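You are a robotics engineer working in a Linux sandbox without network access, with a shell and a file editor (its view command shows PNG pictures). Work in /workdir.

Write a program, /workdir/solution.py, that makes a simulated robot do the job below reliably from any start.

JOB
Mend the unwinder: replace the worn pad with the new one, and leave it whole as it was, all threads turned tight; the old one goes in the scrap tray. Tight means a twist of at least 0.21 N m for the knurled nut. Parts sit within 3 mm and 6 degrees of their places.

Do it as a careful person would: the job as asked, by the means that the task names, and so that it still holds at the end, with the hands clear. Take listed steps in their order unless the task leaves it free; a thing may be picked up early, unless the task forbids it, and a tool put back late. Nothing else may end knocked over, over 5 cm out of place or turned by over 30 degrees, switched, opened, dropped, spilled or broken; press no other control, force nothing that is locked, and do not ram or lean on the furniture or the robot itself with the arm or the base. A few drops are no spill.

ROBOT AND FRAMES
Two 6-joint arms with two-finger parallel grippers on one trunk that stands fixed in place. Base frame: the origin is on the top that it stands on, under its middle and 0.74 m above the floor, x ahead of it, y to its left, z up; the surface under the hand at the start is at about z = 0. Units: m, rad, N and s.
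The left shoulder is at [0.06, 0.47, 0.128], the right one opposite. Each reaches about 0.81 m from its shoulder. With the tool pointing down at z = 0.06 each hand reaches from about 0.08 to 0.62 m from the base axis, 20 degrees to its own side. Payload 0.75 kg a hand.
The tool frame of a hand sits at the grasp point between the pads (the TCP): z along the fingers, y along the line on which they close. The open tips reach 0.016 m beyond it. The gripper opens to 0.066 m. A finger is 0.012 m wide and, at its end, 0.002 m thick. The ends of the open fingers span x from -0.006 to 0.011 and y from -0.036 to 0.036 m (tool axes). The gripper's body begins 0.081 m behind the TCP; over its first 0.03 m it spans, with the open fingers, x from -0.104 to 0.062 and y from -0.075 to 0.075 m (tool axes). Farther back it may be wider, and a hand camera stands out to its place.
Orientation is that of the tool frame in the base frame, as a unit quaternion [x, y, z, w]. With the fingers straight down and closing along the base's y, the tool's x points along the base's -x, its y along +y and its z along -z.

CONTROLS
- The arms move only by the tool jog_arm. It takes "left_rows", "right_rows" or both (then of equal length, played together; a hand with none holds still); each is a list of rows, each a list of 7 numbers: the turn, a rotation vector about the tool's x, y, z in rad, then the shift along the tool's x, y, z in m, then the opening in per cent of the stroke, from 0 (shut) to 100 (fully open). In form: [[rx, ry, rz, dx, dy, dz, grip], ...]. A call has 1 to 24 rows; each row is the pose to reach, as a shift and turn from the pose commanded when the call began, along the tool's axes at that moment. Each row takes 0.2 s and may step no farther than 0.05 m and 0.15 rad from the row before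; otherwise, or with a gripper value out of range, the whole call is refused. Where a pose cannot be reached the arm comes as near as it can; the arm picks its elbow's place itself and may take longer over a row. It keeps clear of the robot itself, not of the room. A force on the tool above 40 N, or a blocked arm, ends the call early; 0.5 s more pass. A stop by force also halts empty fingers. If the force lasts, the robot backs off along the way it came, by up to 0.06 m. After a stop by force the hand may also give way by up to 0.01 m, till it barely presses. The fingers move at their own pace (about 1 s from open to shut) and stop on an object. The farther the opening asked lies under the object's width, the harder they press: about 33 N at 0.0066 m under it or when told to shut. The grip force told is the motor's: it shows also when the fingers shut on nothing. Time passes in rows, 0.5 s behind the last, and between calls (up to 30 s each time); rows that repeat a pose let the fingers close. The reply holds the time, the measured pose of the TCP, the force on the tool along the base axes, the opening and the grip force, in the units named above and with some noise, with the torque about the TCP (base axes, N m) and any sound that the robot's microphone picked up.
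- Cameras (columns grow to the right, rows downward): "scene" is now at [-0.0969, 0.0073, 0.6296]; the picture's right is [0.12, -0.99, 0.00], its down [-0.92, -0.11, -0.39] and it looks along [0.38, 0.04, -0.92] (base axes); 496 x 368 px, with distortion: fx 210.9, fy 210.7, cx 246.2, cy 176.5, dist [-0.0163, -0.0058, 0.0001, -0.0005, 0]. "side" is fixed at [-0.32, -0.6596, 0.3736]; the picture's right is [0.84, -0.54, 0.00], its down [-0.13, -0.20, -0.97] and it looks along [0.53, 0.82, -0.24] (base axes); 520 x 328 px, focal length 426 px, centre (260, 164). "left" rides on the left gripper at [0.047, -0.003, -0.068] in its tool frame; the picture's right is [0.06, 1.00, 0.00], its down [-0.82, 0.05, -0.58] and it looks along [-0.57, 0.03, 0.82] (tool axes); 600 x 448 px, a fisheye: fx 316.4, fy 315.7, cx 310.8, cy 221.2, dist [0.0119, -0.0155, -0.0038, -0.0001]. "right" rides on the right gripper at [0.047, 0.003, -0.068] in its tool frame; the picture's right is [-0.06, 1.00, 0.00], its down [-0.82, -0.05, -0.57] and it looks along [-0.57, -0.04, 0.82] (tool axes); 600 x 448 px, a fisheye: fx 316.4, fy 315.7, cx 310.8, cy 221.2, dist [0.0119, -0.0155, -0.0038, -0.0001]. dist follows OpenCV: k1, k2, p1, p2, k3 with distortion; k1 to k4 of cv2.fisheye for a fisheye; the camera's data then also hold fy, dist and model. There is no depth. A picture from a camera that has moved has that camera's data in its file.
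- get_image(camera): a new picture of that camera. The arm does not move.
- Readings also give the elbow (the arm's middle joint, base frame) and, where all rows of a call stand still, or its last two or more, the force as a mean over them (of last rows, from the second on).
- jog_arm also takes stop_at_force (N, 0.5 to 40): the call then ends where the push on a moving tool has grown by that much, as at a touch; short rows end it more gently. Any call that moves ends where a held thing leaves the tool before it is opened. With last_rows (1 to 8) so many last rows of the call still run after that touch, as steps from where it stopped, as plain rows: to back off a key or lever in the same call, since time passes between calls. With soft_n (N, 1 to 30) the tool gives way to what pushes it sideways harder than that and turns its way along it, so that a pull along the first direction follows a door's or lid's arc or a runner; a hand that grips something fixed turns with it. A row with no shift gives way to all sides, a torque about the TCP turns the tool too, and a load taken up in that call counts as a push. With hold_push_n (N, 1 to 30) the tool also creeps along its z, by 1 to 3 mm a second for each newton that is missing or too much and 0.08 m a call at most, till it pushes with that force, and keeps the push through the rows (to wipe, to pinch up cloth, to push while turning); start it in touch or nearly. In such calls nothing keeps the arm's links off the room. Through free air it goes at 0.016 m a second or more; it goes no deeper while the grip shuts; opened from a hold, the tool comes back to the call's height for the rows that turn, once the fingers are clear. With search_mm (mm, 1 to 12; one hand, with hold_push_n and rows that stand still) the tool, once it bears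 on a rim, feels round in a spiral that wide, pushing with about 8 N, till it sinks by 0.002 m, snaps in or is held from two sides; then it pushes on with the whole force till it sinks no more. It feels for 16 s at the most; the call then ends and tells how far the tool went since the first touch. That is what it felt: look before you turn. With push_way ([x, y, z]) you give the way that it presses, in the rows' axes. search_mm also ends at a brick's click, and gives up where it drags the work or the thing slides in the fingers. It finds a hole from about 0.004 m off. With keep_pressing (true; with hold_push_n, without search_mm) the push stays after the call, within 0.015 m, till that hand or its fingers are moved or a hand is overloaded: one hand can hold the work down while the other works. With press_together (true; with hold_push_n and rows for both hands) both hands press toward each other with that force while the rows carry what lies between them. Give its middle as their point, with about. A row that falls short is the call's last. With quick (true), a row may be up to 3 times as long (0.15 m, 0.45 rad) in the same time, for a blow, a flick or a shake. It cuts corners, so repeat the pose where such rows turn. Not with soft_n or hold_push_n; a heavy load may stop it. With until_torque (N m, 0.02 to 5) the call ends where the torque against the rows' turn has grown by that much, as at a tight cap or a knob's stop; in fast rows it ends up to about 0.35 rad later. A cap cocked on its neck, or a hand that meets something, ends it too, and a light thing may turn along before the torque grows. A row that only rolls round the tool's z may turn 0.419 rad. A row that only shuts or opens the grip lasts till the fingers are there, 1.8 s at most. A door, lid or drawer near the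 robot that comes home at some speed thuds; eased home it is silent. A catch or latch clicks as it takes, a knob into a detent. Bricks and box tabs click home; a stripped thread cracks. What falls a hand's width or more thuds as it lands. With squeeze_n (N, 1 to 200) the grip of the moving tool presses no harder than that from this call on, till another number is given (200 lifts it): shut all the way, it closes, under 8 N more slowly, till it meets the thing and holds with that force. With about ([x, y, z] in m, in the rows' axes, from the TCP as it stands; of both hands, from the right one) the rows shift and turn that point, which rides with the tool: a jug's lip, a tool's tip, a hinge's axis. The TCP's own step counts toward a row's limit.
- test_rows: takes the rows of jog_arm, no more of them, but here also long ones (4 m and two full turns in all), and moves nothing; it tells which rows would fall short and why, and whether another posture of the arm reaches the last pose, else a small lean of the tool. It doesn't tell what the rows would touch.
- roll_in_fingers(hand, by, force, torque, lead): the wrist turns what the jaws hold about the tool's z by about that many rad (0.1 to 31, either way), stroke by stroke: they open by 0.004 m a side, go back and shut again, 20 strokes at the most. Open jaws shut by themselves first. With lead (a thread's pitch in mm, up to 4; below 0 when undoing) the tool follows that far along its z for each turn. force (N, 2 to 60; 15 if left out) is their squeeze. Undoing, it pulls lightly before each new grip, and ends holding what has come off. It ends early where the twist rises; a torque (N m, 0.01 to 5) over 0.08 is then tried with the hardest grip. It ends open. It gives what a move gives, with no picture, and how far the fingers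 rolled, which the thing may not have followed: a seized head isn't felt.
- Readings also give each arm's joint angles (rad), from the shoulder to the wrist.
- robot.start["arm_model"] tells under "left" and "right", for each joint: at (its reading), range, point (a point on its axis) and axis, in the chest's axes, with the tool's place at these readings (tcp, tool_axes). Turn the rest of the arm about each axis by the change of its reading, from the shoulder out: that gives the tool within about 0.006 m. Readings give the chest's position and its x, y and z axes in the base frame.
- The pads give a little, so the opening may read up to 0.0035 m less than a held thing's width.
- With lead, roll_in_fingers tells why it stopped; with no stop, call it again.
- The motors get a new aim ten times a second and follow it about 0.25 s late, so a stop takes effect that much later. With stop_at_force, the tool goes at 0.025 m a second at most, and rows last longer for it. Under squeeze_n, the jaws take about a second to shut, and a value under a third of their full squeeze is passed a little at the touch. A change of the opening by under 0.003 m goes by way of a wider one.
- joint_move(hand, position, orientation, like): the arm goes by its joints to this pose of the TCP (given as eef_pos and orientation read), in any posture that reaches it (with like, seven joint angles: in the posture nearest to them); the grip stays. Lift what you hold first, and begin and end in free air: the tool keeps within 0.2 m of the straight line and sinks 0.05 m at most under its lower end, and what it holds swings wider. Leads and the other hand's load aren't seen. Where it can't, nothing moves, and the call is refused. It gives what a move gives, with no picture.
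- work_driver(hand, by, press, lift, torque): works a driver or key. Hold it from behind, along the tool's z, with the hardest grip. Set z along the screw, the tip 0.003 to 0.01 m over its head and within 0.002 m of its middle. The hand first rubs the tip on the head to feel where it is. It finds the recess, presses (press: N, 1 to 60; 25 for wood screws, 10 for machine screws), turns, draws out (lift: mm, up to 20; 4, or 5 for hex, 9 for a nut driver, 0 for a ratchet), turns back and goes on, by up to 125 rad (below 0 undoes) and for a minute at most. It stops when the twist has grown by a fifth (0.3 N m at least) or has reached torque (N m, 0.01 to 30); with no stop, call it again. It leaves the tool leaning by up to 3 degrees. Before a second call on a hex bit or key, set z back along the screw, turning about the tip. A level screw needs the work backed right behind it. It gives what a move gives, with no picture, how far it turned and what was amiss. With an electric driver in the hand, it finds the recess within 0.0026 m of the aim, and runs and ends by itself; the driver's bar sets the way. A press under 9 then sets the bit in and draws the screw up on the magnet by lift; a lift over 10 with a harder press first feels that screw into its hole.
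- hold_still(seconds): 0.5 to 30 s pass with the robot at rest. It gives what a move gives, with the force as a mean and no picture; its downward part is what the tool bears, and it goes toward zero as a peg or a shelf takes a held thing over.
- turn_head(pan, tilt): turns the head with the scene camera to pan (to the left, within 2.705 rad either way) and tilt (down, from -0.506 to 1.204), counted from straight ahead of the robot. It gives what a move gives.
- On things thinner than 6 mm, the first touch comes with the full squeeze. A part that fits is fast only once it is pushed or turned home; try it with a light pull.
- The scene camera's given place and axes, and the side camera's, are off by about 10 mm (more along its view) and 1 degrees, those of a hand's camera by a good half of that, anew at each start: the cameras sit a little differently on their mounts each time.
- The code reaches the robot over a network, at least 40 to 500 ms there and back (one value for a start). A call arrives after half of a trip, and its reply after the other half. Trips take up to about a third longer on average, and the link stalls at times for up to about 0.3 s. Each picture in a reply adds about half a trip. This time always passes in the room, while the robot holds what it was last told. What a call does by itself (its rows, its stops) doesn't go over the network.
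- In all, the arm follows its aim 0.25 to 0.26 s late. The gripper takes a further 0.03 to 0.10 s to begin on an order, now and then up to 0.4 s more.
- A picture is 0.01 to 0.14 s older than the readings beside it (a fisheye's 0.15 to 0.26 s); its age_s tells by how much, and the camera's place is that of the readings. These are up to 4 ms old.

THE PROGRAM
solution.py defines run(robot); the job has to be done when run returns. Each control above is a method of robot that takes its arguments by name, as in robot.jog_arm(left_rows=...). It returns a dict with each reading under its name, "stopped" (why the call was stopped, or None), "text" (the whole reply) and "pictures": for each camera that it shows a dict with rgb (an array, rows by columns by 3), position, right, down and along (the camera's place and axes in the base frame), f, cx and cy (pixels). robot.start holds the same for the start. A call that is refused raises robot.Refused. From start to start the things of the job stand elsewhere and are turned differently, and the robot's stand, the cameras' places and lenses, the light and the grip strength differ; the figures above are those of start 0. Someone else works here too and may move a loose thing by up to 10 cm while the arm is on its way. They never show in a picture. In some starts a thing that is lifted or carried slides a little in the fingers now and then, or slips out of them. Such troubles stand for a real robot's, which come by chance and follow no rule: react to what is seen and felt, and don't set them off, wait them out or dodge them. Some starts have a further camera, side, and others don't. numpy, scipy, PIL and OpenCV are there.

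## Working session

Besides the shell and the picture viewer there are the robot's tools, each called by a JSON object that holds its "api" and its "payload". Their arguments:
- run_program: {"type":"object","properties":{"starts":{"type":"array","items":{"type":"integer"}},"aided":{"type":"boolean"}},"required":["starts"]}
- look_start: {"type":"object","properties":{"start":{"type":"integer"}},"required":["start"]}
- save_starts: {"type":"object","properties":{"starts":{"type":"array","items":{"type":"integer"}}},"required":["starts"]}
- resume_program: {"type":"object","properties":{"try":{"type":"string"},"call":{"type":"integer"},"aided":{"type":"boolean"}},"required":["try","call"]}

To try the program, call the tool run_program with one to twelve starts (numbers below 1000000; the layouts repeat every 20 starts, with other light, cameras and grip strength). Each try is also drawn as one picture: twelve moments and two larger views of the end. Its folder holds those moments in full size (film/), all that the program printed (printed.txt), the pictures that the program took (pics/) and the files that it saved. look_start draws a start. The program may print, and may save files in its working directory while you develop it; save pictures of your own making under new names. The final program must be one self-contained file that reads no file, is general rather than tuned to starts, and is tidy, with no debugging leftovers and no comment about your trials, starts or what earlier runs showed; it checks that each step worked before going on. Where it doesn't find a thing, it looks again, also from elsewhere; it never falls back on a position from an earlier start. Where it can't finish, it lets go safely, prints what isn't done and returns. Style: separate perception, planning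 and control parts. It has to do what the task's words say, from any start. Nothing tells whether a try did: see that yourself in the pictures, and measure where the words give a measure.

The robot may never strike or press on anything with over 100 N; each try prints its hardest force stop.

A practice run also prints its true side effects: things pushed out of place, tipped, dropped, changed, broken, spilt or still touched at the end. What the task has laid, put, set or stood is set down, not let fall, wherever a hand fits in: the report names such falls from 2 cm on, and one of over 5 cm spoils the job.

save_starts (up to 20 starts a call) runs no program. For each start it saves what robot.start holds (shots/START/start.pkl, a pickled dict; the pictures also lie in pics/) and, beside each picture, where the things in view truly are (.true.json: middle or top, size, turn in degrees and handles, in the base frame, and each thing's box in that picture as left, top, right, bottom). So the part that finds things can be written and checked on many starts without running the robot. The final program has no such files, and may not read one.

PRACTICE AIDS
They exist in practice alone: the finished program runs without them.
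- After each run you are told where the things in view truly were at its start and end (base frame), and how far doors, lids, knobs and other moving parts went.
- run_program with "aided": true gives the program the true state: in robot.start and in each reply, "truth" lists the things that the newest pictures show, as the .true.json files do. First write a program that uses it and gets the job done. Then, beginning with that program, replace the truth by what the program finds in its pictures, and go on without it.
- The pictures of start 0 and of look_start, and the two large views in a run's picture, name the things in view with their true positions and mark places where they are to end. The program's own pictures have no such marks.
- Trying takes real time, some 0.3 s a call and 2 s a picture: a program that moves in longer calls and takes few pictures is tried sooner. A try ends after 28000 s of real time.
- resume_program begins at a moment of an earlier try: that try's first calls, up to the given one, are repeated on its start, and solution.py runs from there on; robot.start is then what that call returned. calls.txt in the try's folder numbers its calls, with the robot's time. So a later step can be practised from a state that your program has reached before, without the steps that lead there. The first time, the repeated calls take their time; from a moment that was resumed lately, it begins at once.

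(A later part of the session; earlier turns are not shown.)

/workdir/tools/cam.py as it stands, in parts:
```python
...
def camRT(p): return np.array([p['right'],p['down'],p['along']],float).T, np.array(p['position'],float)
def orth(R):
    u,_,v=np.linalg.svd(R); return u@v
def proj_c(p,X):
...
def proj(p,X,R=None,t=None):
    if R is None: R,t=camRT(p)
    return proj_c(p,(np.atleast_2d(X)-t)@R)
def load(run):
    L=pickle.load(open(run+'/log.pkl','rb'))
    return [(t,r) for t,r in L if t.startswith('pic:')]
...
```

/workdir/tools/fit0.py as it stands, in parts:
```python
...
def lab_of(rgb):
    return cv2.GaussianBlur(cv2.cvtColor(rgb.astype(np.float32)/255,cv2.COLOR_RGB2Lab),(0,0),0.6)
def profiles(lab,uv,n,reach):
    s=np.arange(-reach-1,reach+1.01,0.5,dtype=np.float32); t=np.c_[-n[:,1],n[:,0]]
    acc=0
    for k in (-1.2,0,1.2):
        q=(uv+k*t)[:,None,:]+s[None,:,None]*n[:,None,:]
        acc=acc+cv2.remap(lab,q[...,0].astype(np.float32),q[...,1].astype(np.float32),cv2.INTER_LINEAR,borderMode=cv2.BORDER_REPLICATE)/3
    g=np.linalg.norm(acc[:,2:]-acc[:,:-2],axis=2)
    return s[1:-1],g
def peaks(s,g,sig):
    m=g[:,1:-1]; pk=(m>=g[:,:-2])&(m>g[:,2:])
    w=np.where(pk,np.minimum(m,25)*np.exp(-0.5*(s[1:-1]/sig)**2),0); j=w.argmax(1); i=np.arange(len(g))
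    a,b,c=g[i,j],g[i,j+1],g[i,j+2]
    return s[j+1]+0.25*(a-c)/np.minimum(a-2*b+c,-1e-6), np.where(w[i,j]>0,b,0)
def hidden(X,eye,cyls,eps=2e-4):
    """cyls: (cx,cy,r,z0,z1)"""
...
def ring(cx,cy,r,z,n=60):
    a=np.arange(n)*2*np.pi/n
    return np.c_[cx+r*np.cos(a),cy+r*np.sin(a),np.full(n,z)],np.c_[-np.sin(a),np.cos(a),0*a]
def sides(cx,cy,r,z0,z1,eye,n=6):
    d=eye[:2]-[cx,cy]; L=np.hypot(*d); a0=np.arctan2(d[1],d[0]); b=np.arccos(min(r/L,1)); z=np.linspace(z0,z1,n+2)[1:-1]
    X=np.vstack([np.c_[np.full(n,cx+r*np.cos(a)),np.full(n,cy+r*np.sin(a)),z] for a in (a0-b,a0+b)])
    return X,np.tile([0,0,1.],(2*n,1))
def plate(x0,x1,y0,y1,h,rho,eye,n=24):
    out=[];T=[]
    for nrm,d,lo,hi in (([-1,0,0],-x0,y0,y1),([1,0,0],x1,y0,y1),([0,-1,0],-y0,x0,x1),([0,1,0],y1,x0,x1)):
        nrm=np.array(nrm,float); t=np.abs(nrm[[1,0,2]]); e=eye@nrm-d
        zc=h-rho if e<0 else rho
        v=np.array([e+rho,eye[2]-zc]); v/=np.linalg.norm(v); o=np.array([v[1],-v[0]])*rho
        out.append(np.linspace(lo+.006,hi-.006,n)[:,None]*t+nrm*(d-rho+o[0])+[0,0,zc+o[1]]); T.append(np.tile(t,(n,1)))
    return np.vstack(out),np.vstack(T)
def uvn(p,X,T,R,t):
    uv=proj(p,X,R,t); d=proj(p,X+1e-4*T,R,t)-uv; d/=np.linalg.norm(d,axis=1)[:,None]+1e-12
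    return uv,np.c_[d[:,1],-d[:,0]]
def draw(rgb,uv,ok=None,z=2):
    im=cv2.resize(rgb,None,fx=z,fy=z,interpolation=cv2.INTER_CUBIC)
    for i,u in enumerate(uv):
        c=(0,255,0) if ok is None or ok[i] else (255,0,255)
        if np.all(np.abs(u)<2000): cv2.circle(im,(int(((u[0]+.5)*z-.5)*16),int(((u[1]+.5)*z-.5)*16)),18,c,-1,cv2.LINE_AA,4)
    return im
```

```bash
cd /workdir; cat > tools/ba.py <<'E'
import sys; sys.path.insert(0,'tools')
from fit0 import *
from scipy.sparse import lil_matrix
G0=dict(x0=-.058,x1=.062,y0=-.115,y1=.075,h=.006,rho=.002,px=.03,py=-.1,pr=.006,ph=.047,br=.018,plz=.04,flt=.084,hubr=.014,slr=.01,nutr=.0152,nutb=.122,holer=.0042,flr=.05,nutt=.134)
def cyls(g): return [(g['px'],g['py'],g['pr'],g['h'],g['ph']),(0,0,g['br'],g['h'],.026),(0,0,.027,.026,.036),(0,0,.05,.036,g['plz']),(0,0,.029,.04,.08),(0,0,g['flr'],.08,g['flt']),(0,0,g['hubr'],g['flt'],.099),(0,0,g['slr'],.099,.117),(0,0,g['nutr'],g['nutb'],g['nutt'])]
def model(g,eye):
    C=cyls(g); parts=[plate(g['x0'],g['x1'],g['y0'],g['y1'],g['h'],g['rho'],eye)]; names=['plate']
    for i,(cx,cy,r,z0,z1) in enumerate(C):
        n=60 if r>.04 else 24
        if i not in (2,4,7,1): parts.append(ring(cx,cy,r,z1,n)); names.append(f'top{i}')
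        if i in (3,5,8): parts.append(ring(cx,cy,r,z0,n)); names.append(f'bot{i}')
        if i in (0,1,4,6,7,8): parts.append(sides(cx,cy,r,z0,z1,eye,5)); names.append(f'side{i}')
    parts.append(ring(0,0,g['holer'],g['nutt'],12)); names.append('hole')
    return np.vstack([p[0] for p in parts]),np.vstack([p[1] for p in parts]),np.concatenate([[n]*len(p[0]) for n,p in zip(names,parts)])
def fingermask(p):
    L=cv2.GaussianBlur(p['rgb'].max(2),(0,0),1); m=np.zeros(L.shape,np.uint8)
    cv2.fillPoly(m,[np.array([[0,235],[232,135],[232,215],[180,448],[0,448]]),np.array([[600,235],[405,135],[400,215],[470,448],[600,448]])],1)
    yy,xx=np.mgrid[:448,:600]; m[np.hypot(xx-p['cx'],yy-p['cy'])>315]=1; m[:3]=1;m[-3:]=1;m[:,:3]=1;m[:,-3:]=1
    return m
def apply(R,t,e): return Rot.from_rotvec(e[:3]).as_matrix()@R,t+e[3:]
def visible(g,v,R,t):
    X,T,nm=model(g,t); uv,n=uvn(v['p'],X,T,R,t); ok=~hidden(X,t,cyls(g))
    # thin discs: keep the outer silhouette only
    for i in (3,5):
        c=cyls(g)[i]; near=(X[:,:2]@t[:2])>c[2]**2
        ok&=~((nm==f'top{i}')&near&(t[2]>c[4]))
    q=np.round(uv).astype(int); ins=(q[:,0]>=0)&(q[:,0]<600)&(q[:,1]>=0)&(q[:,1]<448); ok&=ins
    ok[ok]=v['mask'][q[ok,1],q[ok,0]]==0
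    return ok,uv,n,nm
def measure(g,v,sig):
    R,t=apply(v['R'],v['t'],v['e']); ok,uv,n,nm=visible(g,v,R,t)
    s,gr=profiles(v['lab'],uv[ok],n[ok],int(2.5*sig+1)); d,w=peaks(s,gr,sig); good=w>3
    idx=np.flatnonzero(ok)[good]; v.update(idx=idx,tgt=uv[idx]+d[good,None]*n[idx],n=n[idx],nm=nm[idx],nvis=ok.sum(),w=np.minimum(w[good]/12,1))
def resid(g,v,e):
    R,t=apply(v['R'],v['t'],e); X,T,_=model(g,t)
    return ((proj(v['p'],X[v['idx']],R,t)-v['tgt'])*v['n']).sum(1)*v['w']
def track(g,v,sigs=(5,4,3,2,1.5,1)):
    for sig in sigs:
        measure(g,v,sig)
        v['e']=least_squares(lambda e:np.r_[resid(g,v,e),e[:3]/.1,e[3:]/.02],v['e'],loss='cauchy',f_scale=sig/2,x_scale=[.01]*3+[.002]*3,max_nfev=8).x
    measure(g,v,1); r=resid(g,v,v['e']); return (abs(r)<.8).sum()/v['nvis']
def coarse(g,v,reach=44):
    R,t=apply(v['R'],v['t'],v['e']); ok,uv,n,nm=visible(g,v,R,t); uv,n=uv[ok],n[ok]
    b=cv2.GaussianBlur(v['lab'],(0,0),2); gx,gy=[cv2.Sobel(b,-1,*d,ksize=1)*(1-v['mask'][...,None]) for d in((1,0),(0,1))]
    D=np.mgrid[-reach:reach+1:2,-reach:reach+1:2].reshape(2,-1).T; q=np.round(uv[None]+D[:,None]).astype(int); x=q[...,0].clip(0,599); y=q[...,1].clip(0,447)
    sc=np.minimum(np.linalg.norm(gx[y,x]*n[:,:1]+gy[y,x]*n[:,1:],axis=2),8).sum(1); d=D[sc.argmax()]
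    v['e']=v['e']+np.r_[R@[d[1]/316,-d[0]/316,0],0,0,0]
def views(run,S,tags=None):
    out=[]
    for tag,r in load(run):
        c=tag.split(':')[1]
        if c not in('left','right') or tag.split(':')[2] in ('fing','leaflet','pad'): continue
        p=r['pictures'][c]; R,t=camRT(p); out.append(dict(p=p,R=orth(R),t=t-S,e=np.zeros(6),lab=lab_of(p['rgb']),mask=fingermask(p),tag=tag,r=r,run=run,c=c,S=S))
    return out
if __name__=='__main__':
    g=dict(G0); V=views('runs/003_start9',[.24,.05,0])+views('runs/004_start4',[.34,.05,0])+views('runs/004_start3',[.14,-.05,0])+views('runs/004_start0',[.14,.05,0])
    prev={}
    for v in V:
        best=None
        for e0 in (np.zeros(6),prev.get((v['run'],v['c']))):
            if e0 is None: continue
            v['e']=e0.copy(); coarse(g,v); q=track(g,v)
            if best is None or q>best[0]: best=(q,v['e'].copy())
        v['q'],v['e']=best; prev[v['run'],v['c']]=v['e']
    print(np.round([v['q'] for v in V],2))
    keys=[k for k in g if k not in('flr','nutt')]
    for it in range(4):
        W=[v for v in V if v['q']>.45]
        for v in W: measure(g,v,1.5)
        for inner in range(3):
            H=0;b=0;keep=[]
            for v in W:
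                r=resid(g,v,v['e']); w=1/np.sqrt(1+(r/.5)**2)
                Je=np.array([(resid(g,v,v['e']+1e-6*d)-r)/1e-6 for d in np.eye(6)]).T*w[:,None]
                Jg=np.array([(resid({**g,k:g[k]+1e-6},v,v['e'])-r)/1e-6 for k in keys]).T*w[:,None]; r=r*w
                A=np.linalg.inv(Je.T@Je+np.diag([100]*3+[2500]*3)); B=Jg.T@Je
                H=H+Jg.T@Jg-B@A@B.T; b=b+Jg.T@r-B@A@Je.T@r; keep.append((A,B,Je.T@r))
            dg=-np.linalg.solve(H+np.eye(len(keys))*1e6,b)
            for k,d in zip(keys,dg): g[k]+=d
            for v,(A,B,c) in zip(W,keep): v['e']=v['e']-A@(c+B.T@dg)
        for v in V: v['q']=track(g,v,(3,2,1))
        print({k:round(float(x)*1000,2) for k,x in g.items()})
    print(np.round([v['q'] for v in V],2))
    pickle.dump((g,[{k:(x if k!='r' else {a:b for a,b in x.items() if a!='pictures'}) for k,x in v.items() if k in('R','t','e','q','tag','r','run','c','S')} for v in V]),open('view/ba.pkl','wb'))
    ims=[]
    for v in [V[i] for i in (1,4,5,9,30,36)]:
        ok,uv,n,nm=visible(g,v,*apply(v['R'],v['t'],v['e'])); ims.append(draw(v['p']['rgb'],uv[ok],z=2)[:620,280:920])
    cv2.imwrite('view/a.png',np.vstack([np.hstack(ims[:3]),np.hstack(ims[3:])])[...,::-1])
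E
time python3 tools/ba.py
```

```text
[0.8  0.72 0.76 0.82 0.79 0.63 0.74 0.84 0.82 0.74 0.8  0.79 0.8  0.79
 0.76 0.78 0.78 0.86 0.86 0.8  0.84 0.86 0.76 0.76 0.78 0.75 0.77 0.76
 0.81 0.8  0.75 0.85 0.65 0.67 0.72 0.79 0.71 0.66 0.77 0.72 0.78 0.74
 0.74 0.74 0.77 0.68 0.81 0.7  0.79 0.74 0.79 0.76 0.75 0.73 0.78 0.79
 0.87 0.67 0.7  0.8  0.74 0.78 0.82 0.85 0.8  0.8  0.84 0.8  0.74 0.81
 0.77 0.8  0.78 0.76 0.74 0.73 0.82 0.86 0.82 0.73 0.82 0.8  0.75 0.84
 0.77 0.8  0.76 0.86 0.85 0.81 0.83 0.83 0.69 0.68 0.76 0.79 0.72 0.65]
{'x0': -58.82, 'x1': 60.46, 'y0': -115.6, 'y1': 75.45, 'h': 7.55, 'rho': 3.36, 'px': 28.27, 'py': -98.83, 'pr': 5.38, 'ph': 48.31, 'br': 18.41, 'plz': 39.7, 'flt': 83.96, 'hubr': 14.01, 'slr': 10.52, 'nutr': 15.38, 'nutb': 122.36, 'holer': 4.17, 'flr': 50.0, 'nutt': 134.0}
{'x0': -59.25, 'x1': 60.0, 'y0': -115.43, 'y1': 75.24, 'h': 7.82, 'rho': 2.9, 'px': 27.9, 'py': -98.63, 'pr': 5.44, 'ph': 48.77, 'br': 18.71, 'plz': 39.74, 'flt': 84.0, 'hubr': 14.0, 'slr': 10.58, 'nutr': 15.44, 'nutb': 122.47, 'holer': 4.17, 'flr': 50.0, 'nutt': 134.0}
{'x0': -59.9, 'x1': 59.99, 'y0': -115.48, 'y1': 75.21, 'h': 7.69, 'rho': 2.74, 'px': 27.92, 'py': -98.6, 'pr': 5.46, 'ph': 48.87, 'br': 19.03, 'plz': 39.76, 'flt': 84.02, 'hubr': 14.0, 'slr': 10.58, 'nutr': 15.47, 'nutb': 122.52, 'holer': 4.17, 'flr': 50.0, 'nutt': 134.0}
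{'x0': -60.29, 'x1': 60.16, 'y0': -115.61, 'y1': 75.37, 'h': 7.59, 'rho': 3.1, 'px': 28.14, 'py': -98.52, 'pr': 5.46, 'ph': 48.82, 'br': 18.7, 'plz': 39.73, 'flt': 83.99, 'hubr': 13.99, 'slr': 10.57, 'nutr': 15.49, 'nutb': 122.54, 'holer': 4.17, 'flr': 50.0, 'nutt': 134.0}
[0.92 0.82 0.84 0.81 0.89 0.58 0.85 0.93 0.9  0.83 0.85 0.85 0.91 0.87
 0.83 0.86 0.88 0.93 0.91 0.86 0.91 0.9  0.85 0.86 0.88 0.88 0.86 0.76
 0.84 0.9  0.83 0.9  0.86 0.82 0.9  0.9  0.86 0.85 0.79 0.82 0.81 0.8
 0.77 0.8  0.88 0.9  0.88 0.88 0.83 0.85 0.93 0.84 0.84 0.77 0.93 0.83
 0.9  0.86 0.84 0.94 0.86 0.91 0.87 0.84 0.86 0.86 0.89 0.86 0.85 0.87
 0.85 0.86 0.83 0.86 0.83 0.82 0.93 0.93 0.89 0.85 0.92 0.85 0.88 0.86
 0.85 0.88 0.77 0.82 0.88 0.9  0.87 0.89 0.82 0.86 0.93 0.96 0.88 0.87]
real	1m50.601s
user	1m46.324s
sys	0m2.150s
```

View /workdir/view/a.png

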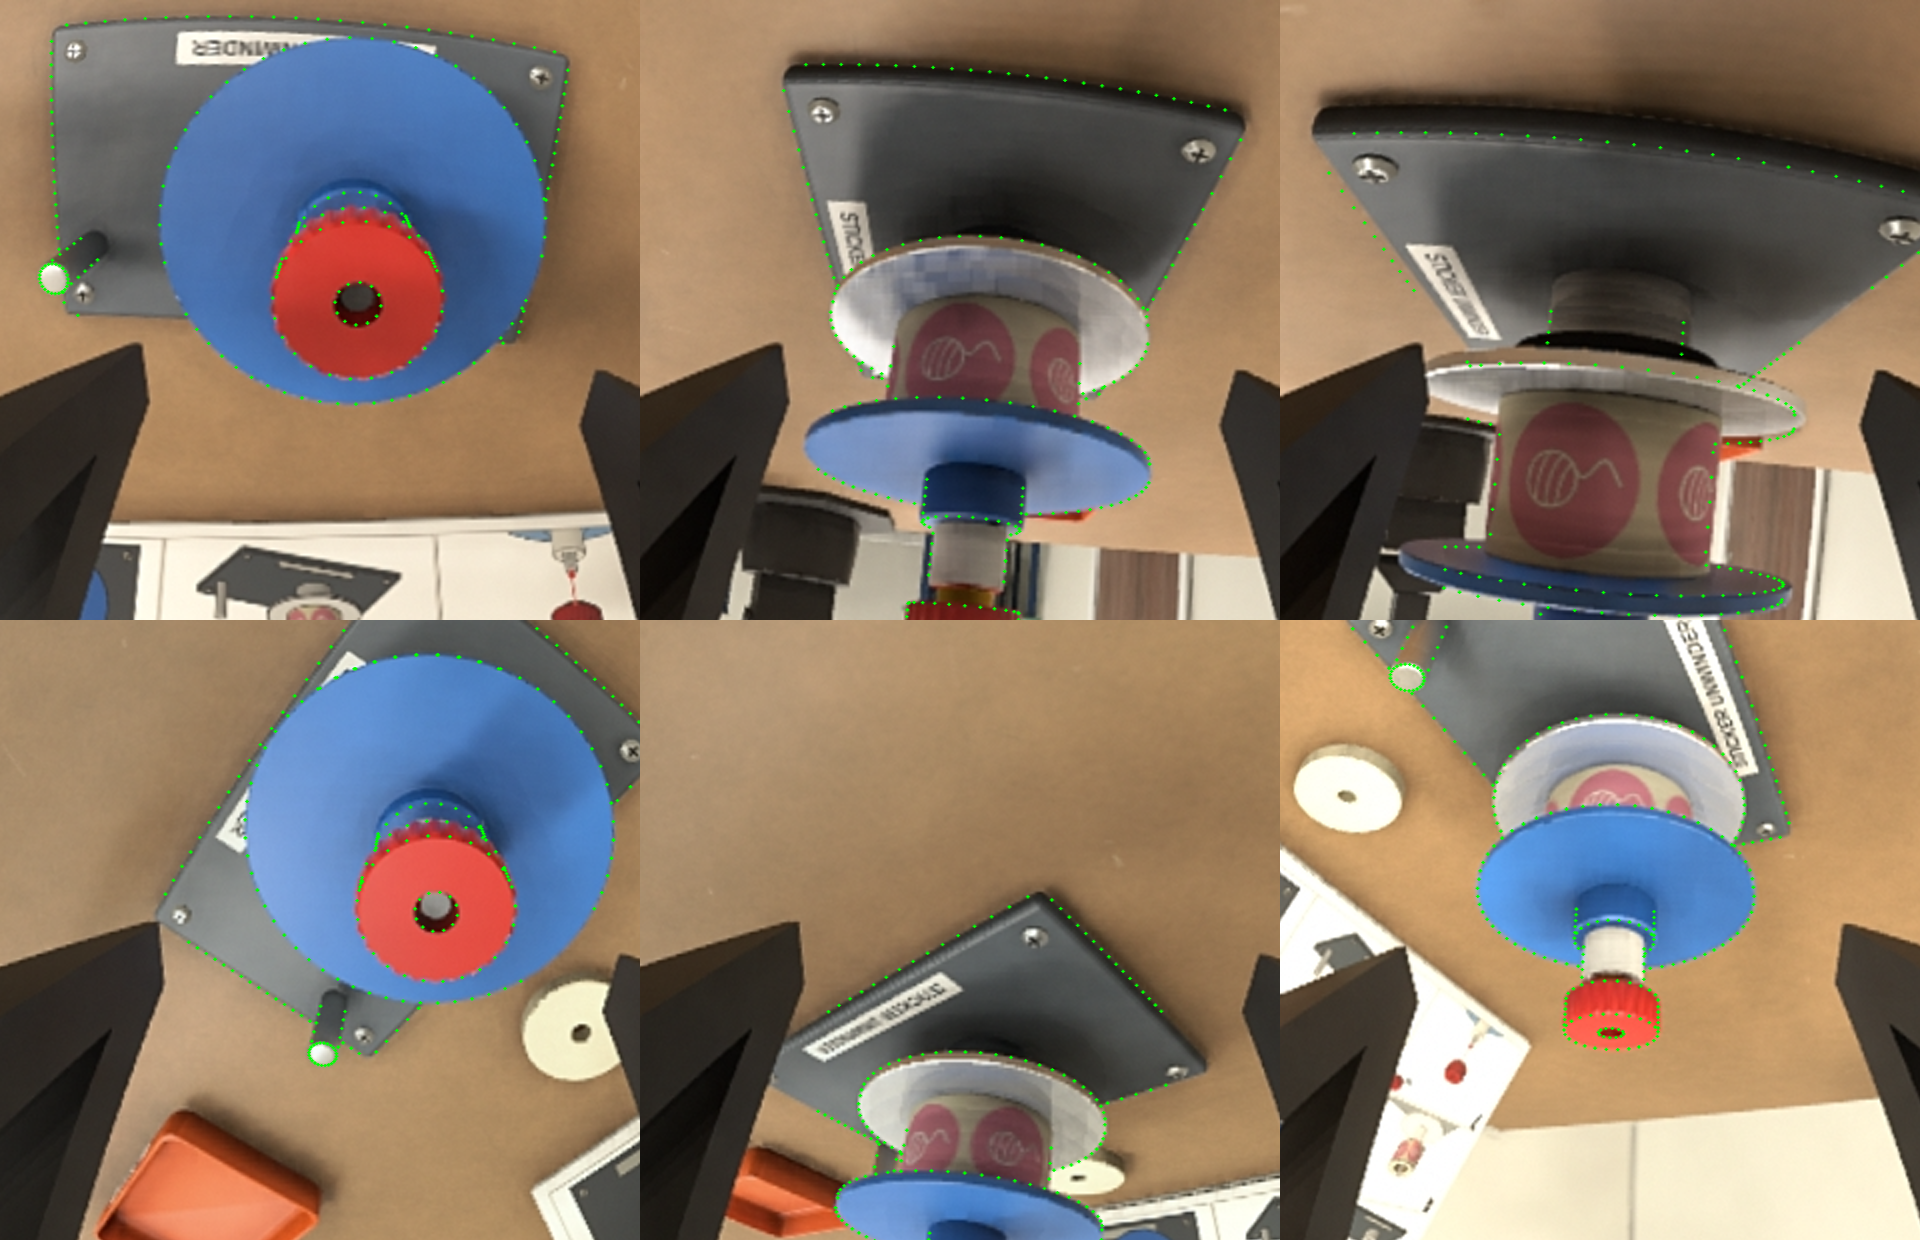

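```bash
cd /workdir; cat > tools/err.py <<'E'
import sys; sys.path.insert(0,'tools')
from cam import *
g,V=pickle.load(open('view/ba.pkl','rb'))
np.set_printoptions(suppress=True,linewidth=200)
for run in ('runs/004_start4','runs/004_start3','runs/004_start0'):
    print(run)
    for v in V:
        if v['run']==run and (v['tag'].endswith('hyst') or run.endswith('4')):
            c=v['c']; print(v['tag'][4:],round(v['q'],2),np.round(np.degrees(v['e'][:3]),2),np.round(v['e'][3:]*1000,1),np.round(v['r'][c+'_joint angles'],2)[[0,1,3,4,5,6]],v['r'][c+'_wrist_force'])
E
python3 tools/err.py
```

```text
runs/004_start4
left:hyst 0.9 [-3.86  4.38 -0.51] [-0.9 -2.6 -2.5] [ 0.98  0.54  0.95  0.    1.65 -0.  ] [8.5, -12.3, 2.9]
left:hyst 0.83 [-4.    4.23 -1.06] [-2.2 -2.   0.5] [0.99 0.54 0.94 0.   1.66 0.  ] [-6.1, 8.2, -3.6]
left:hyst 0.85 [-4.05  4.26 -0.55] [-0.2 -0.8  0.2] [ 0.98  0.54  0.95 -0.    1.66 -0.  ] [-6.7, 11.6, -3.9]
left:hyst 0.85 [-4.12  4.23 -0.84] [-1.  -2.5 -0.1] [0.98 0.53 0.97 0.   1.64 0.  ] [7.2, -13.9, 3.4]
left:hyst 0.91 [-4.21  4.15 -0.78] [-0.7 -2.3  1.2] [0.98 0.56 0.94 0.   1.66 0.  ] [3.6, -6.6, 3.8]
left:hyst 0.87 [-3.89  4.19 -0.95] [-0.9 -1.8 -0.7] [0.98 0.54 0.94 0.   1.66 0.  ] [4.0, -6.0, -1.7]
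left:rand 0.83 [-3.51  4.1  -2.08] [-1.5 -1.4 -4. ] [ 0.97  0.57  0.68 -0.    1.75  0.  ] [-8.2, 12.2, -5.8]
left:rand 0.86 [-4.7   3.49 -0.95] [-2.1 -3.   2.2] [ 0.94  0.57  0.79  0.01  1.76 -0.18] [5.3, -7.7, 3.9]
left:rand 0.88 [-3.52  4.49 -2.16] [ 4.9 -1.6  0.8] [ 1.03  0.46  0.95 -0.06  1.65  0.48] [8.1, -12.7, 5.0]
left:rand 0.93 [-3.58  4.23  0.57] [-2.5 -4.3  0.7] [ 1.04  0.34  1.23 -0.    1.47 -0.01] [6.8, -10.7, 2.9]
left:rand 0.91 [-2.66  4.7  -1.49] [ 2.1 -2.2  0.7] [ 1.12  0.19  1.34 -0.21  1.3   0.6 ] [4.9, -9.7, 2.8]
left:rand 0.86 [-2.77  4.06 -0.24] [-2.  -2.3  6.1] [ 1.09  0.25  1.39 -0.21  1.16  0.57] [-0.6, -2.0, 2.9]
left:rand 0.91 [-3.66  3.89  0.32] [-2.5 -4.7 -0.5] [ 1.04  0.2   1.39 -0.02  1.34  0.08] [-0.8, -0.6, -4.7]
left:rand 0.9 [-3.99  3.93 -1.99] [ 3.5 -0.4  1. ] [ 1.07  0.36  1.1  -0.02  1.64  0.83] [-4.6, 10.1, -4.8]
left:rand 0.85 [-3.04  4.49  0.63] [-3.  -5.4  4.1] [ 0.98  0.27  1.37 -0.09  1.19  0.28] [5.5, -9.3, 2.1]
left:rand 0.86 [-3.74  3.64  1.37] [-0.6 -7.3  0.9] [ 0.96  0.16  1.53 -0.    1.12 -0.  ] [5.2, -7.5, 2.9]
left:rand 0.88 [-4.39  3.67 -2.29] [ 1.4  0.6 -1. ] [ 0.98  0.56  0.74 -0.02  1.77  0.32] [-7.7, 11.8, -5.5]
left:rand 0.88 [-4.46  3.3  -0.25] [-7.2 -1.2 -0.9] [ 0.82  0.39  1.04  0.15  1.6  -0.9 ] [8.9, -10.8, 4.1]
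left:low 0.86 [-2.54  3.56  2.33] [-5.4 -5.3  7.2] [ 0.89 -0.02  2.08  0.14  0.75 -0.36] [3.5, -5.9, -0.6]
left:low 0.76 [-2.63  3.81 -2.71] [12.6  9.3  1.9] [ 1.13  0.01  2.13 -0.2   0.69  0.56] [1.0, 1.4, 2.6]
left:low 0.84 [-3.25  2.82  2.55] [ 2.7 -8.6 -1.5] [ 1.15 -0.02  2.19 -0.15  0.76  0.52] [3.3, -6.3, -1.8]
left:low 0.9 [-4.3   2.97  1.74] [-4.4 -1.1 -5.3] [ 1.12  0.11  1.89 -0.01  1.13  0.44] [-3.6, 5.2, -0.5]
left:low 0.83 [-1.95  4.21  2.51] [-2.9 -6.7  0.9] [ 1.12 -0.19  2.26 -0.18  0.66  0.4 ] [0.3, -6.6, 0.6]
left:low 0.9 [-4.78  2.62  1.59] [-6.2 -2.2 -2.8] [ 1.04  0.04  1.94 -0.03  1.04  0.2 ] [-4.7, 5.7, -0.5]
right:obs 0.86 [-0.49 -1.99  3.3 ] [-0.6 -4.9  1.6] [ 1.    0.23  1.45  0.11  1.11 -0.3 ] [-5.4, -8.5, -4.2]
right:obs 0.82 [-0.62 -1.85  4.57] [ 5.5 -0.8 -0.8] [ 1.11  0.22  1.54 -0.04  1.    0.12] [5.1, 10.1, 0.9]
right:obs 0.9 [-1.37 -1.75  3.39] [ 1.7 -0.2  4.1] [ 1.11  0.2   1.68 -0.07  0.76  0.13] [6.1, 9.7, -0.2]
right:obs 0.9 [-1.42 -1.78  3.51] [ 3.3  0.8 -0.9] [ 1.23  0.07  1.9  -0.44  0.6   0.69] [3.9, 9.3, 1.0]
right:obs 0.86 [-0.63 -3.3   2.69] [ 3.2 -0.6 -1.1] [ 1.03  0.04  1.79  0.12  0.71 -0.21] [-2.6, -1.5, -4.4]
right:obs 0.85 [ 1.06 -2.84  2.75] [ 0.4 -0.4 -1.2] [ 0.99  0.18  1.58  0.13  0.97 -0.33] [-6.5, -8.3, -2.3]
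runs/004_start3
right:hyst 0.79 [-2.8  -1.23 -1.48] [ 0.1 -2.2  7.2] [1.38 0.24 1.42 0.   1.49 0.  ] [2.0, 3.1, -3.1]
right:hyst 0.82 [-2.35 -1.23 -1.7 ] [-0.9 -4.7  8.7] [ 1.38  0.23  1.42  0.    1.48 -0.  ] [-1.9, -8.6, -3.3]
right:hyst 0.81 [-2.51 -1.27 -1.44] [-0.9 -2.5  8.4] [ 1.38  0.24  1.42  0.    1.49 -0.  ] [1.2, 11.1, 2.2]
right:hyst 0.8 [-2.63 -1.28 -1.78] [ 0.4 -3.5  8.7] [1.39 0.24 1.42 0.   1.49 0.  ] [-2.2, -9.4, -2.9]
right:hyst 0.77 [-2.54 -1.32 -1.46] [ 0.  -2.5  9.5] [1.39 0.24 1.42 0.   1.48 0.  ] [0.3, 6.1, 2.6]
right:hyst 0.8 [-2.78 -1.25 -1.52] [-0.2 -2.6  8.1] [ 1.38  0.24  1.42  0.    1.48 -0.  ] [-2.1, -4.7, -3.0]
runs/004_start0
left:hyst 0.85 [-0.76  1.56  2.86] [-5.   3.6 -4. ] [ 1.38  0.24  1.42 -0.    1.48  0.  ] [1.6, -9.7, 0.9]
left:hyst 0.87 [-0.76  1.56  2.87] [-5.1  3.7 -3.9] [ 1.38  0.24  1.42  0.    1.49 -0.01] [-1.9, 8.4, -3.3]
left:hyst 0.85 [-0.74  1.57  2.9 ] [-5.   3.6 -4.1] [ 1.38  0.24  1.42  0.    1.49 -0.  ] [-1.7, 9.0, -3.0]
left:hyst 0.86 [-0.78  1.57  2.75] [-5.3  3.3 -3.8] [ 1.38  0.23  1.42  0.    1.48 -0.01] [1.6, -11.1, 1.0]
left:hyst 0.83 [-0.76  1.55  2.85] [-5.2  3.4 -4.1] [ 1.38  0.23  1.42  0.    1.48 -0.01] [1.1, -5.3, 4.0]
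left:hyst 0.86 [-0.73  1.56  2.92] [-5.   3.5 -4.4] [1.38 0.24 1.42 0.   1.48 0.  ] [-0.7, 6.1, -3.8]
```

```bash
cd /workdir; python3 - <<'E'
import sys; sys.path.insert(0,'tools')
from fit0 import *
L=[(t,r) for t,r in load('runs/004_start0') if t.endswith('fing')]
ims=[]
for t,r in L[:4]+L[5:7]:
    h=t.split(':')[1]; print(r[h+'_opening']); ims.append((255*(r['pictures'][h]['rgb']/255)**0.6).astype(np.uint8))
cv2.imwrite('view/a.png',np.vstack([np.hstack(ims[:3]),np.hstack(ims[3:])])[...,::-1])
E
```

```text
0.066
0.0432
0.0231
0.0039
0.0659
0.0431
```

View /workdir/view/a.png

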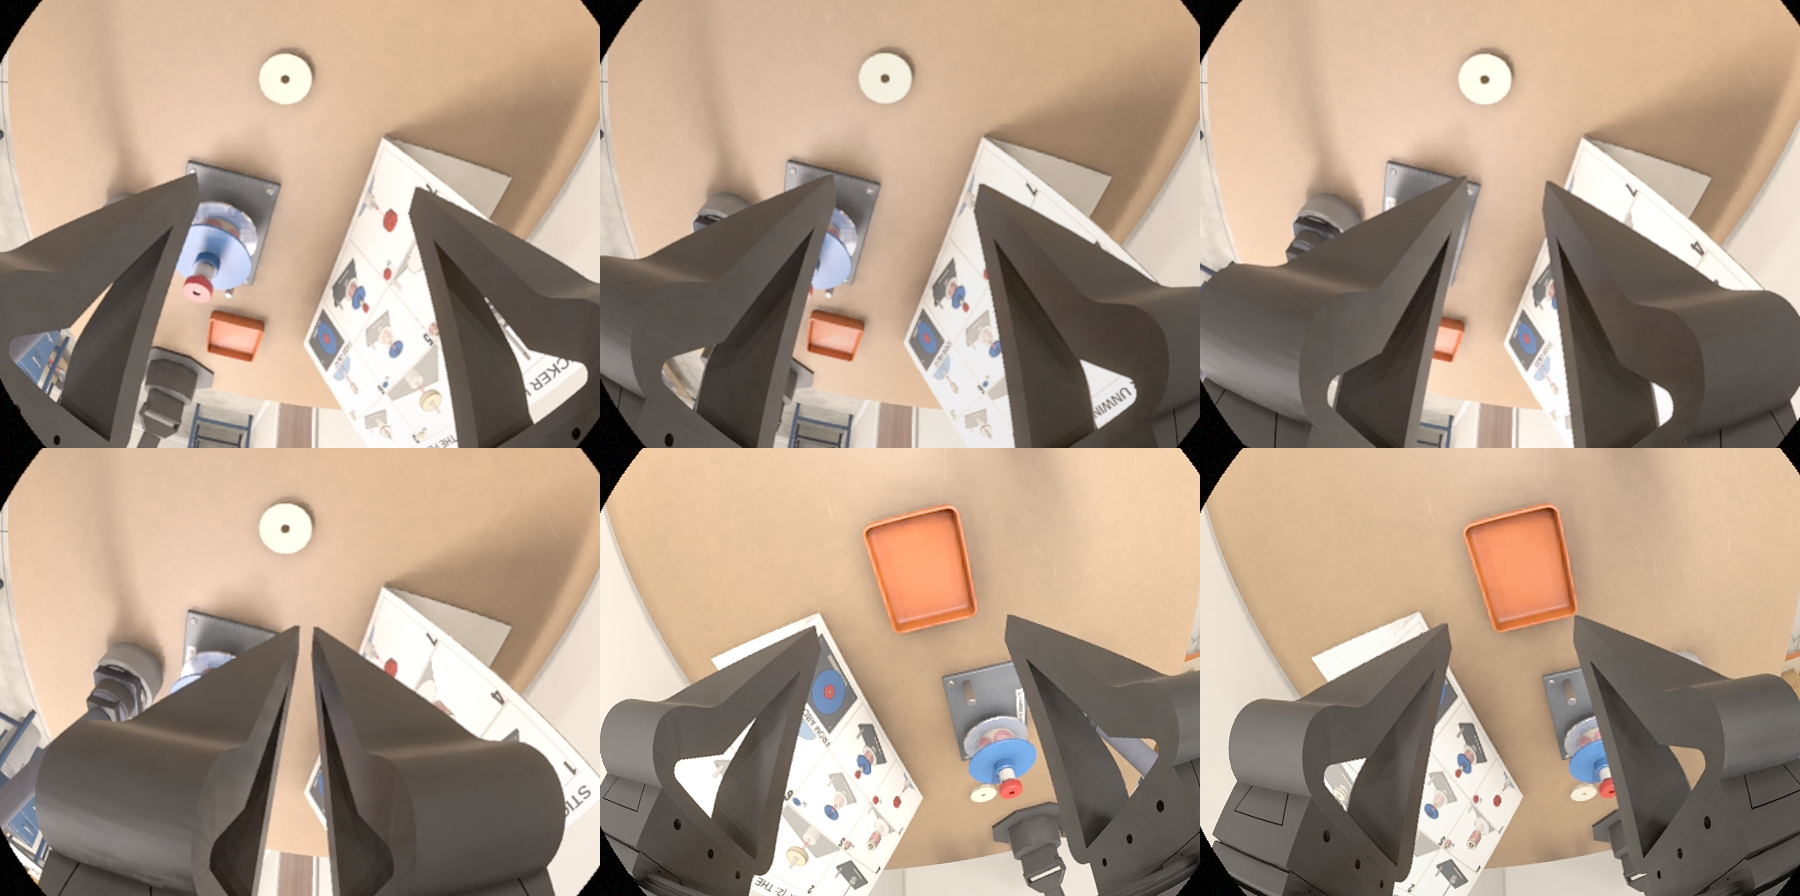

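```bash
cd /workdir; cat > tools/baf.py <<'E'
import sys; sys.path.insert(0,'tools')
from fit0 import *
G0=dict(xa=.006,xb=-.005,za=.016,zb=.016,xc=-.016,yc=0,t=.002,xd=.022,yd=.012,dy=0)
def model(g,op):
    A=np.array([g['xa'],0,g['za']]);B=np.array([g['xb'],0,g['zb']]);C=np.array([g['xc'],g['yc'],-.04]);A2=A+[0,g['t'],0];D=np.array([g['xd'],g['yd'],-.02])
    X=[];T=[]
    for s in(-1,1):
        for a,b,n,lo,hi in((B,A,6,.15,.85),(C,B,24,0,.97),(A2,D,20,.03,1),(A,A2,1,.5,.5)):
            k=np.linspace(lo,hi,n)[:,None]; X.append((a+(b-a)*k+[0,op/2+g['dy'],0])*[1,s,1]); T.append(np.tile((b-a)*[1,s,1]*s/np.linalg.norm(b-a),(n,1)))
    return np.vstack(X),np.vstack(T)
def apply(R,t,e): return Rot.from_rotvec(e[:3]).as_matrix()@R,t+e[3:]
def measure(g,v,e,sig):
    R,t=apply(v['R'],v['t'],e); X,T=model(g,v['op']); uv,n=uvn(v['p'],X,T,R,t)
    s,gr=profiles(v['lab'],uv,n,int(2.5*sig+1)); d,w=peaks(s,gr,sig); good=(w>5)&(uv[:,1]<440)
    idx=np.flatnonzero(good); v.update(idx=idx,tgt=uv[idx]+d[good,None]*n[idx],n=n[idx],nvis=len(uv))
def resid(g,v,e):
    R,t=apply(v['R'],v['t'],e); X,T=model(g,v['op'])
    return ((proj(v['p'],X[v['idx']],R,t)-v['tgt'])*v['n']).sum(1)
def coarse(g,v,reach=44):
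    X,T=model(g,v['op']); uv,n=uvn(v['p'],X,T,v['R'],v['t'])
    b=cv2.GaussianBlur(np.minimum(v['lab'][...,0],40),(0,0),3); gx,gy=[cv2.Sobel(b,-1,*d,ksize=1) for d in((1,0),(0,1))]
    D=np.mgrid[-reach:reach+1:2,-reach:reach+1:2].reshape(2,-1).T; q=np.round(uv[None]+D[:,None]).astype(int); x=q[...,0].clip(0,599); y=q[...,1].clip(0,447)
    sc=abs(np.clip(gx[y,x]*n[:,0]+gy[y,x]*n[:,1],-4,4).sum(1)); d=D[sc.argmax()]
    return np.r_[0,0,0,-v['R']@[d[0]/316*.08,d[1]/316*.08,0]]
def mk(r,h,p):
    Rt=Rot.from_quat(r[h+'_orientation']).as_matrix(); R,t=camRT(p)
    return dict(p=p,R=orth(Rt.T@R),t=Rt.T@(t-np.array(r[h+'_eef_pos'])),op=r[h+'_opening'],lab=lab_of(p['rgb']))
PR=np.r_[[1/.007]*3,[1/.004]*3]*.5
groups={}
for s in range(20):
    st=pickle.load(open(f'shots/{s}/start.pkl','rb'))
    for h in('left','right'): groups[s,h]=[mk(st,h,st['pictures'][h])]
for h in('left','right'):
    R=orth(np.mean([groups[s,h][0]['R'] for s in range(20)],0)); t=np.mean([groups[s,h][0]['t'] for s in range(20)],0); print(h,np.round(t,4),np.round(R,4).tolist())
    for s in(4,3,0):
        groups[s,h]+=[mk(r,h,r['pictures'][h]) for t_,r in load(f'runs/004_start{s}') if t_==f'pic:{h}:fing']
    for s in range(20):
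        for v in groups[s,h]: v['R'],v['t']=R,t
g=dict(G0); E={k:coarse(g,vs[0]) for k,vs in groups.items()}; keys=list(g)
for it,sig in enumerate((8,6,5,4,3,2,2,1.5,1.5,1,1)):
    for k,vs in groups.items():
        for v in vs: measure(g,v,E[k],sig)
    for inner in range(3):
        H=0;b=0;keep=[]
        for k,vs in groups.items():
            f=lambda g,e:np.concatenate([resid(g,v,e) for v in vs]); e=E[k]
            r=f(g,e); w=1/np.sqrt(1+(r/(sig/2))**2)
            Je=np.array([(f(g,e+1e-6*d)-r)/1e-6 for d in np.eye(6)]).T*w[:,None]
            Jg=np.array([(f({**g,q:g[q]+1e-6},e)-r)/1e-6 for q in keys]).T*w[:,None]; r=r*w
            A=np.linalg.inv(Je.T@Je+np.diag(PR**2)); B=Jg.T@Je; c=Je.T@r+PR**2*e
            H=H+Jg.T@Jg-B@A@B.T; b=b+Jg.T@r-B@A@c; keep.append((A,B,c))
        dg=-np.linalg.solve(H+np.eye(len(keys))*1e5,b)
        for q,d in zip(keys,dg): g[q]+=d
        for k,(A,B,c) in zip(groups,keep): E[k]=E[k]-A@(c+B.T@dg)
print({k:round(float(x)*1000,2) for k,x in g.items()})
print([round(float(np.mean([(abs(resid(g,v,E[k]))<.7).sum()/v['nvis'] for v in vs])),2) for k,vs in groups.items()])
A=np.array(list(E.values())); print('mean',np.round(np.degrees(A[:,:3].mean(0)),2),np.round(A[:,3:].mean(0)*1000,2),'sd',np.round(np.degrees(A[:,:3].std(0)),2),np.round(A[:,3:].std(0)*1000,2))
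pickle.dump((g,{k:apply(groups[k][0]['R'],groups[k][0]['t'],E[k]) for k in E}),open('view/baf.pkl','wb'))
ims=[]
for k,i in (((0,'left'),0),((0,'left'),3),((4,'right'),2),((6,'left'),0)):
    v=groups[k][i]; ims.append(draw((255*(v['p']['rgb']/255)**0.6).astype(np.uint8),proj(v['p'],model(g,v['op'])[0],*apply(v['R'],v['t'],E[k])),z=1.5)[180:])
cv2.imwrite('view/a.png',np.vstack([np.hstack(ims[:2]),np.hstack(ims[2:])])[...,::-1])
E
time python3 tools/baf.py
```

```text
left [ 0.0469 -0.0028 -0.0681] [[0.0597, -0.8167, -0.5739], [0.9982, 0.049, 0.0341], [0.0003, -0.5749, 0.8182]]
right [ 0.0473  0.0028 -0.0689] [[-0.0598, -0.8168, -0.5739], [0.9982, -0.049, -0.0342], [-0.0002, -0.5749, 0.8182]]
{'xa': 8.12, 'xb': -1.75, 'za': 19.94, 'zb': 19.81, 'xc': -23.3, 'yc': 6.05, 't': 1.68, 'xd': 16.11, 'yd': 19.43, 'dy': -0.09}
[0.89, 0.92, 0.98, 1.0, 0.74, 1.0, 0.84, 0.97, 0.96, 0.98, 0.55, 0.94, 0.64, 0.99, 0.97, 1.0, 1.0, 1.0, 0.73, 0.52, 0.56, 0.91, 0.75, 0.66, 0.5, 0.99, 0.75, 0.75, 0.56, 1.0, 0.51, 0.6, 0.73, 0.99, 1.0, 1.0, 0.58, 0.99, 0.59, 0.47]
mean [-0.13  0.   -0.1 ] [ 0.01 -0.14 -0.05] sd [0.38 0.45 1.38] [3.62 5.29 5.95]
real	0m10.395s
user	0m10.066s
sys	0m0.454s
```

View /workdir/view/a.png

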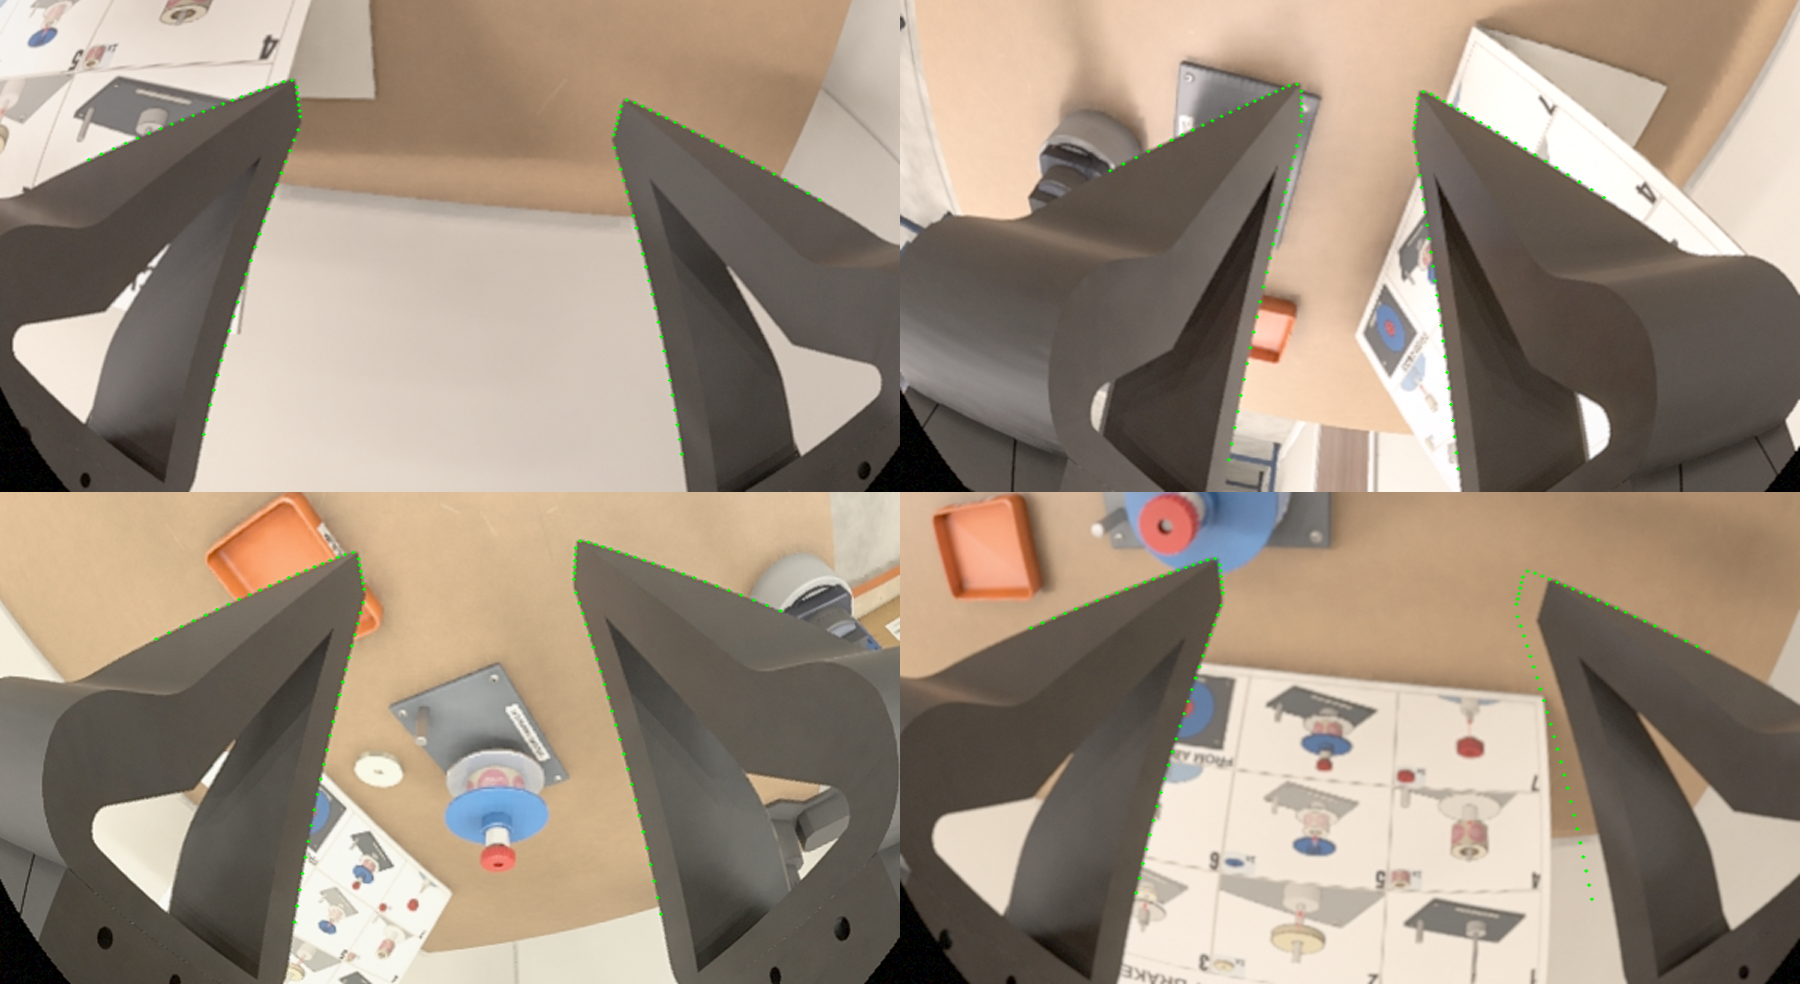

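```bash
cd /workdir; python3 - <<'E'
import re
s=open('tools/baf.py').read()
a=s.index('def coarse'); b=s.index('def mk')
s=s[:a]+'''def coarse(g,v,reach=44):
    X,T=model(g,v['op']); uv,n=uvn(v['p'],X,T,v['R'],v['t'])
    b=cv2.GaussianBlur(np.minimum(v['lab'][...,0],40),(0,0),3); gx,gy=[cv2.Sobel(b,-1,*d,ksize=1) for d in((1,0),(0,1))]
    D=np.mgrid[-14:15:1,-14:15:1,-15:16:2].reshape(3,-1).T*1e-3; Xc=(X-v['t'])@v['R']
    q=np.round(proj_c(v['p'],(Xc[None]-D[:,None]).reshape(-1,3))).astype(int).reshape(len(D),-1,2); x=q[...,0].clip(0,599); y=q[...,1].clip(0,447)
    sc=abs(np.clip(gx[y,x]*n[:,0]+gy[y,x]*n[:,1],-3,3).sum(1)); d=D[sc.argmax()]
    return np.r_[0,0,0,v['R']@d]
'''+s[b:]
s=s.replace("G0=dict(xa=.006,xb=-.005,za=.016,zb=.016,xc=-.016,yc=0,t=.002,xd=.022,yd=.012,dy=0)","G0=dict(xa=.0081,xb=-.0018,za=.0199,zb=.0198,xc=-.0233,yc=.006,t=.0017,xd=.016,yd=.0194,dy=0)")
s=s.replace("(8,6,5,4,3,2,2,1.5,1.5,1,1)","(4,4,3,3,2,2,2,1.5,1.5,1,1,1,1)")
s+="\nprint(np.round(A[:,3:].T*1000).astype(int))\n"
open('tools/baf.py','w').write(s)
E
time python3 tools/baf.py
```

```text
left [ 0.0469 -0.0028 -0.0681] [[0.0597, -0.8167, -0.5739], [0.9982, 0.049, 0.0341], [0.0003, -0.5749, 0.8182]]
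right [ 0.0473  0.0028 -0.0689] [[-0.0598, -0.8168, -0.5739], [0.9982, -0.049, -0.0342], [-0.0002, -0.5749, 0.8182]]
{'xa': 9.08, 'xb': -0.81, 'za': 16.03, 'zb': 16.03, 'xc': -21.33, 'yc': 5.7, 't': 1.63, 'xd': 16.11, 'yd': 17.7, 'dy': -0.1}
[0.87, 0.93, 0.99, 1.0, 0.84, 1.0, 0.85, 0.97, 0.96, 0.99, 0.97, 0.94, 1.0, 0.99, 0.97, 1.0, 1.0, 1.0, 0.98, 1.0, 0.96, 0.92, 0.92, 0.93, 0.95, 0.98, 0.94, 0.94, 0.79, 1.0, 0.99, 0.98, 0.88, 0.99, 0.99, 0.99, 1.0, 0.99, 0.94, 0.89]
mean [-0.08 -0.   -0.05] [-0.   -0.32 -0.01] sd [0.35 0.33 0.38] [4.2  3.96 4.93]
[[  4   7  -1   3   4   0  10   3  -5  -2  -4   0   1   1   3   5   3   1
    3  -3  -2  -7   3  -4 -11   4  -1   2   1  -3  -3  -8   3   4  -4   0
   -3   4  -1  -5]
 [  1   0  -7   7  -6  -5  -2   2  -7   0   1   6  -5   1  -2   5  -2   2
   -4   0  -1   4  -4  -8   4  -4   3  -3  -1   3   0   1  -4  -2   5   5
    1   6  -5   3]
 [  2 -10   0  -1   3   4  -6  -8   5   0   4  -5   3  -2  -3  -3   3  -1
    6   7   0   5   2   0   8 -14   2   3  -1   2   9   0  -8  -2  -5  -1
   -1  -6   2   6]]
real	0m15.199s
user	0m14.532s
sys	0m0.763s
```

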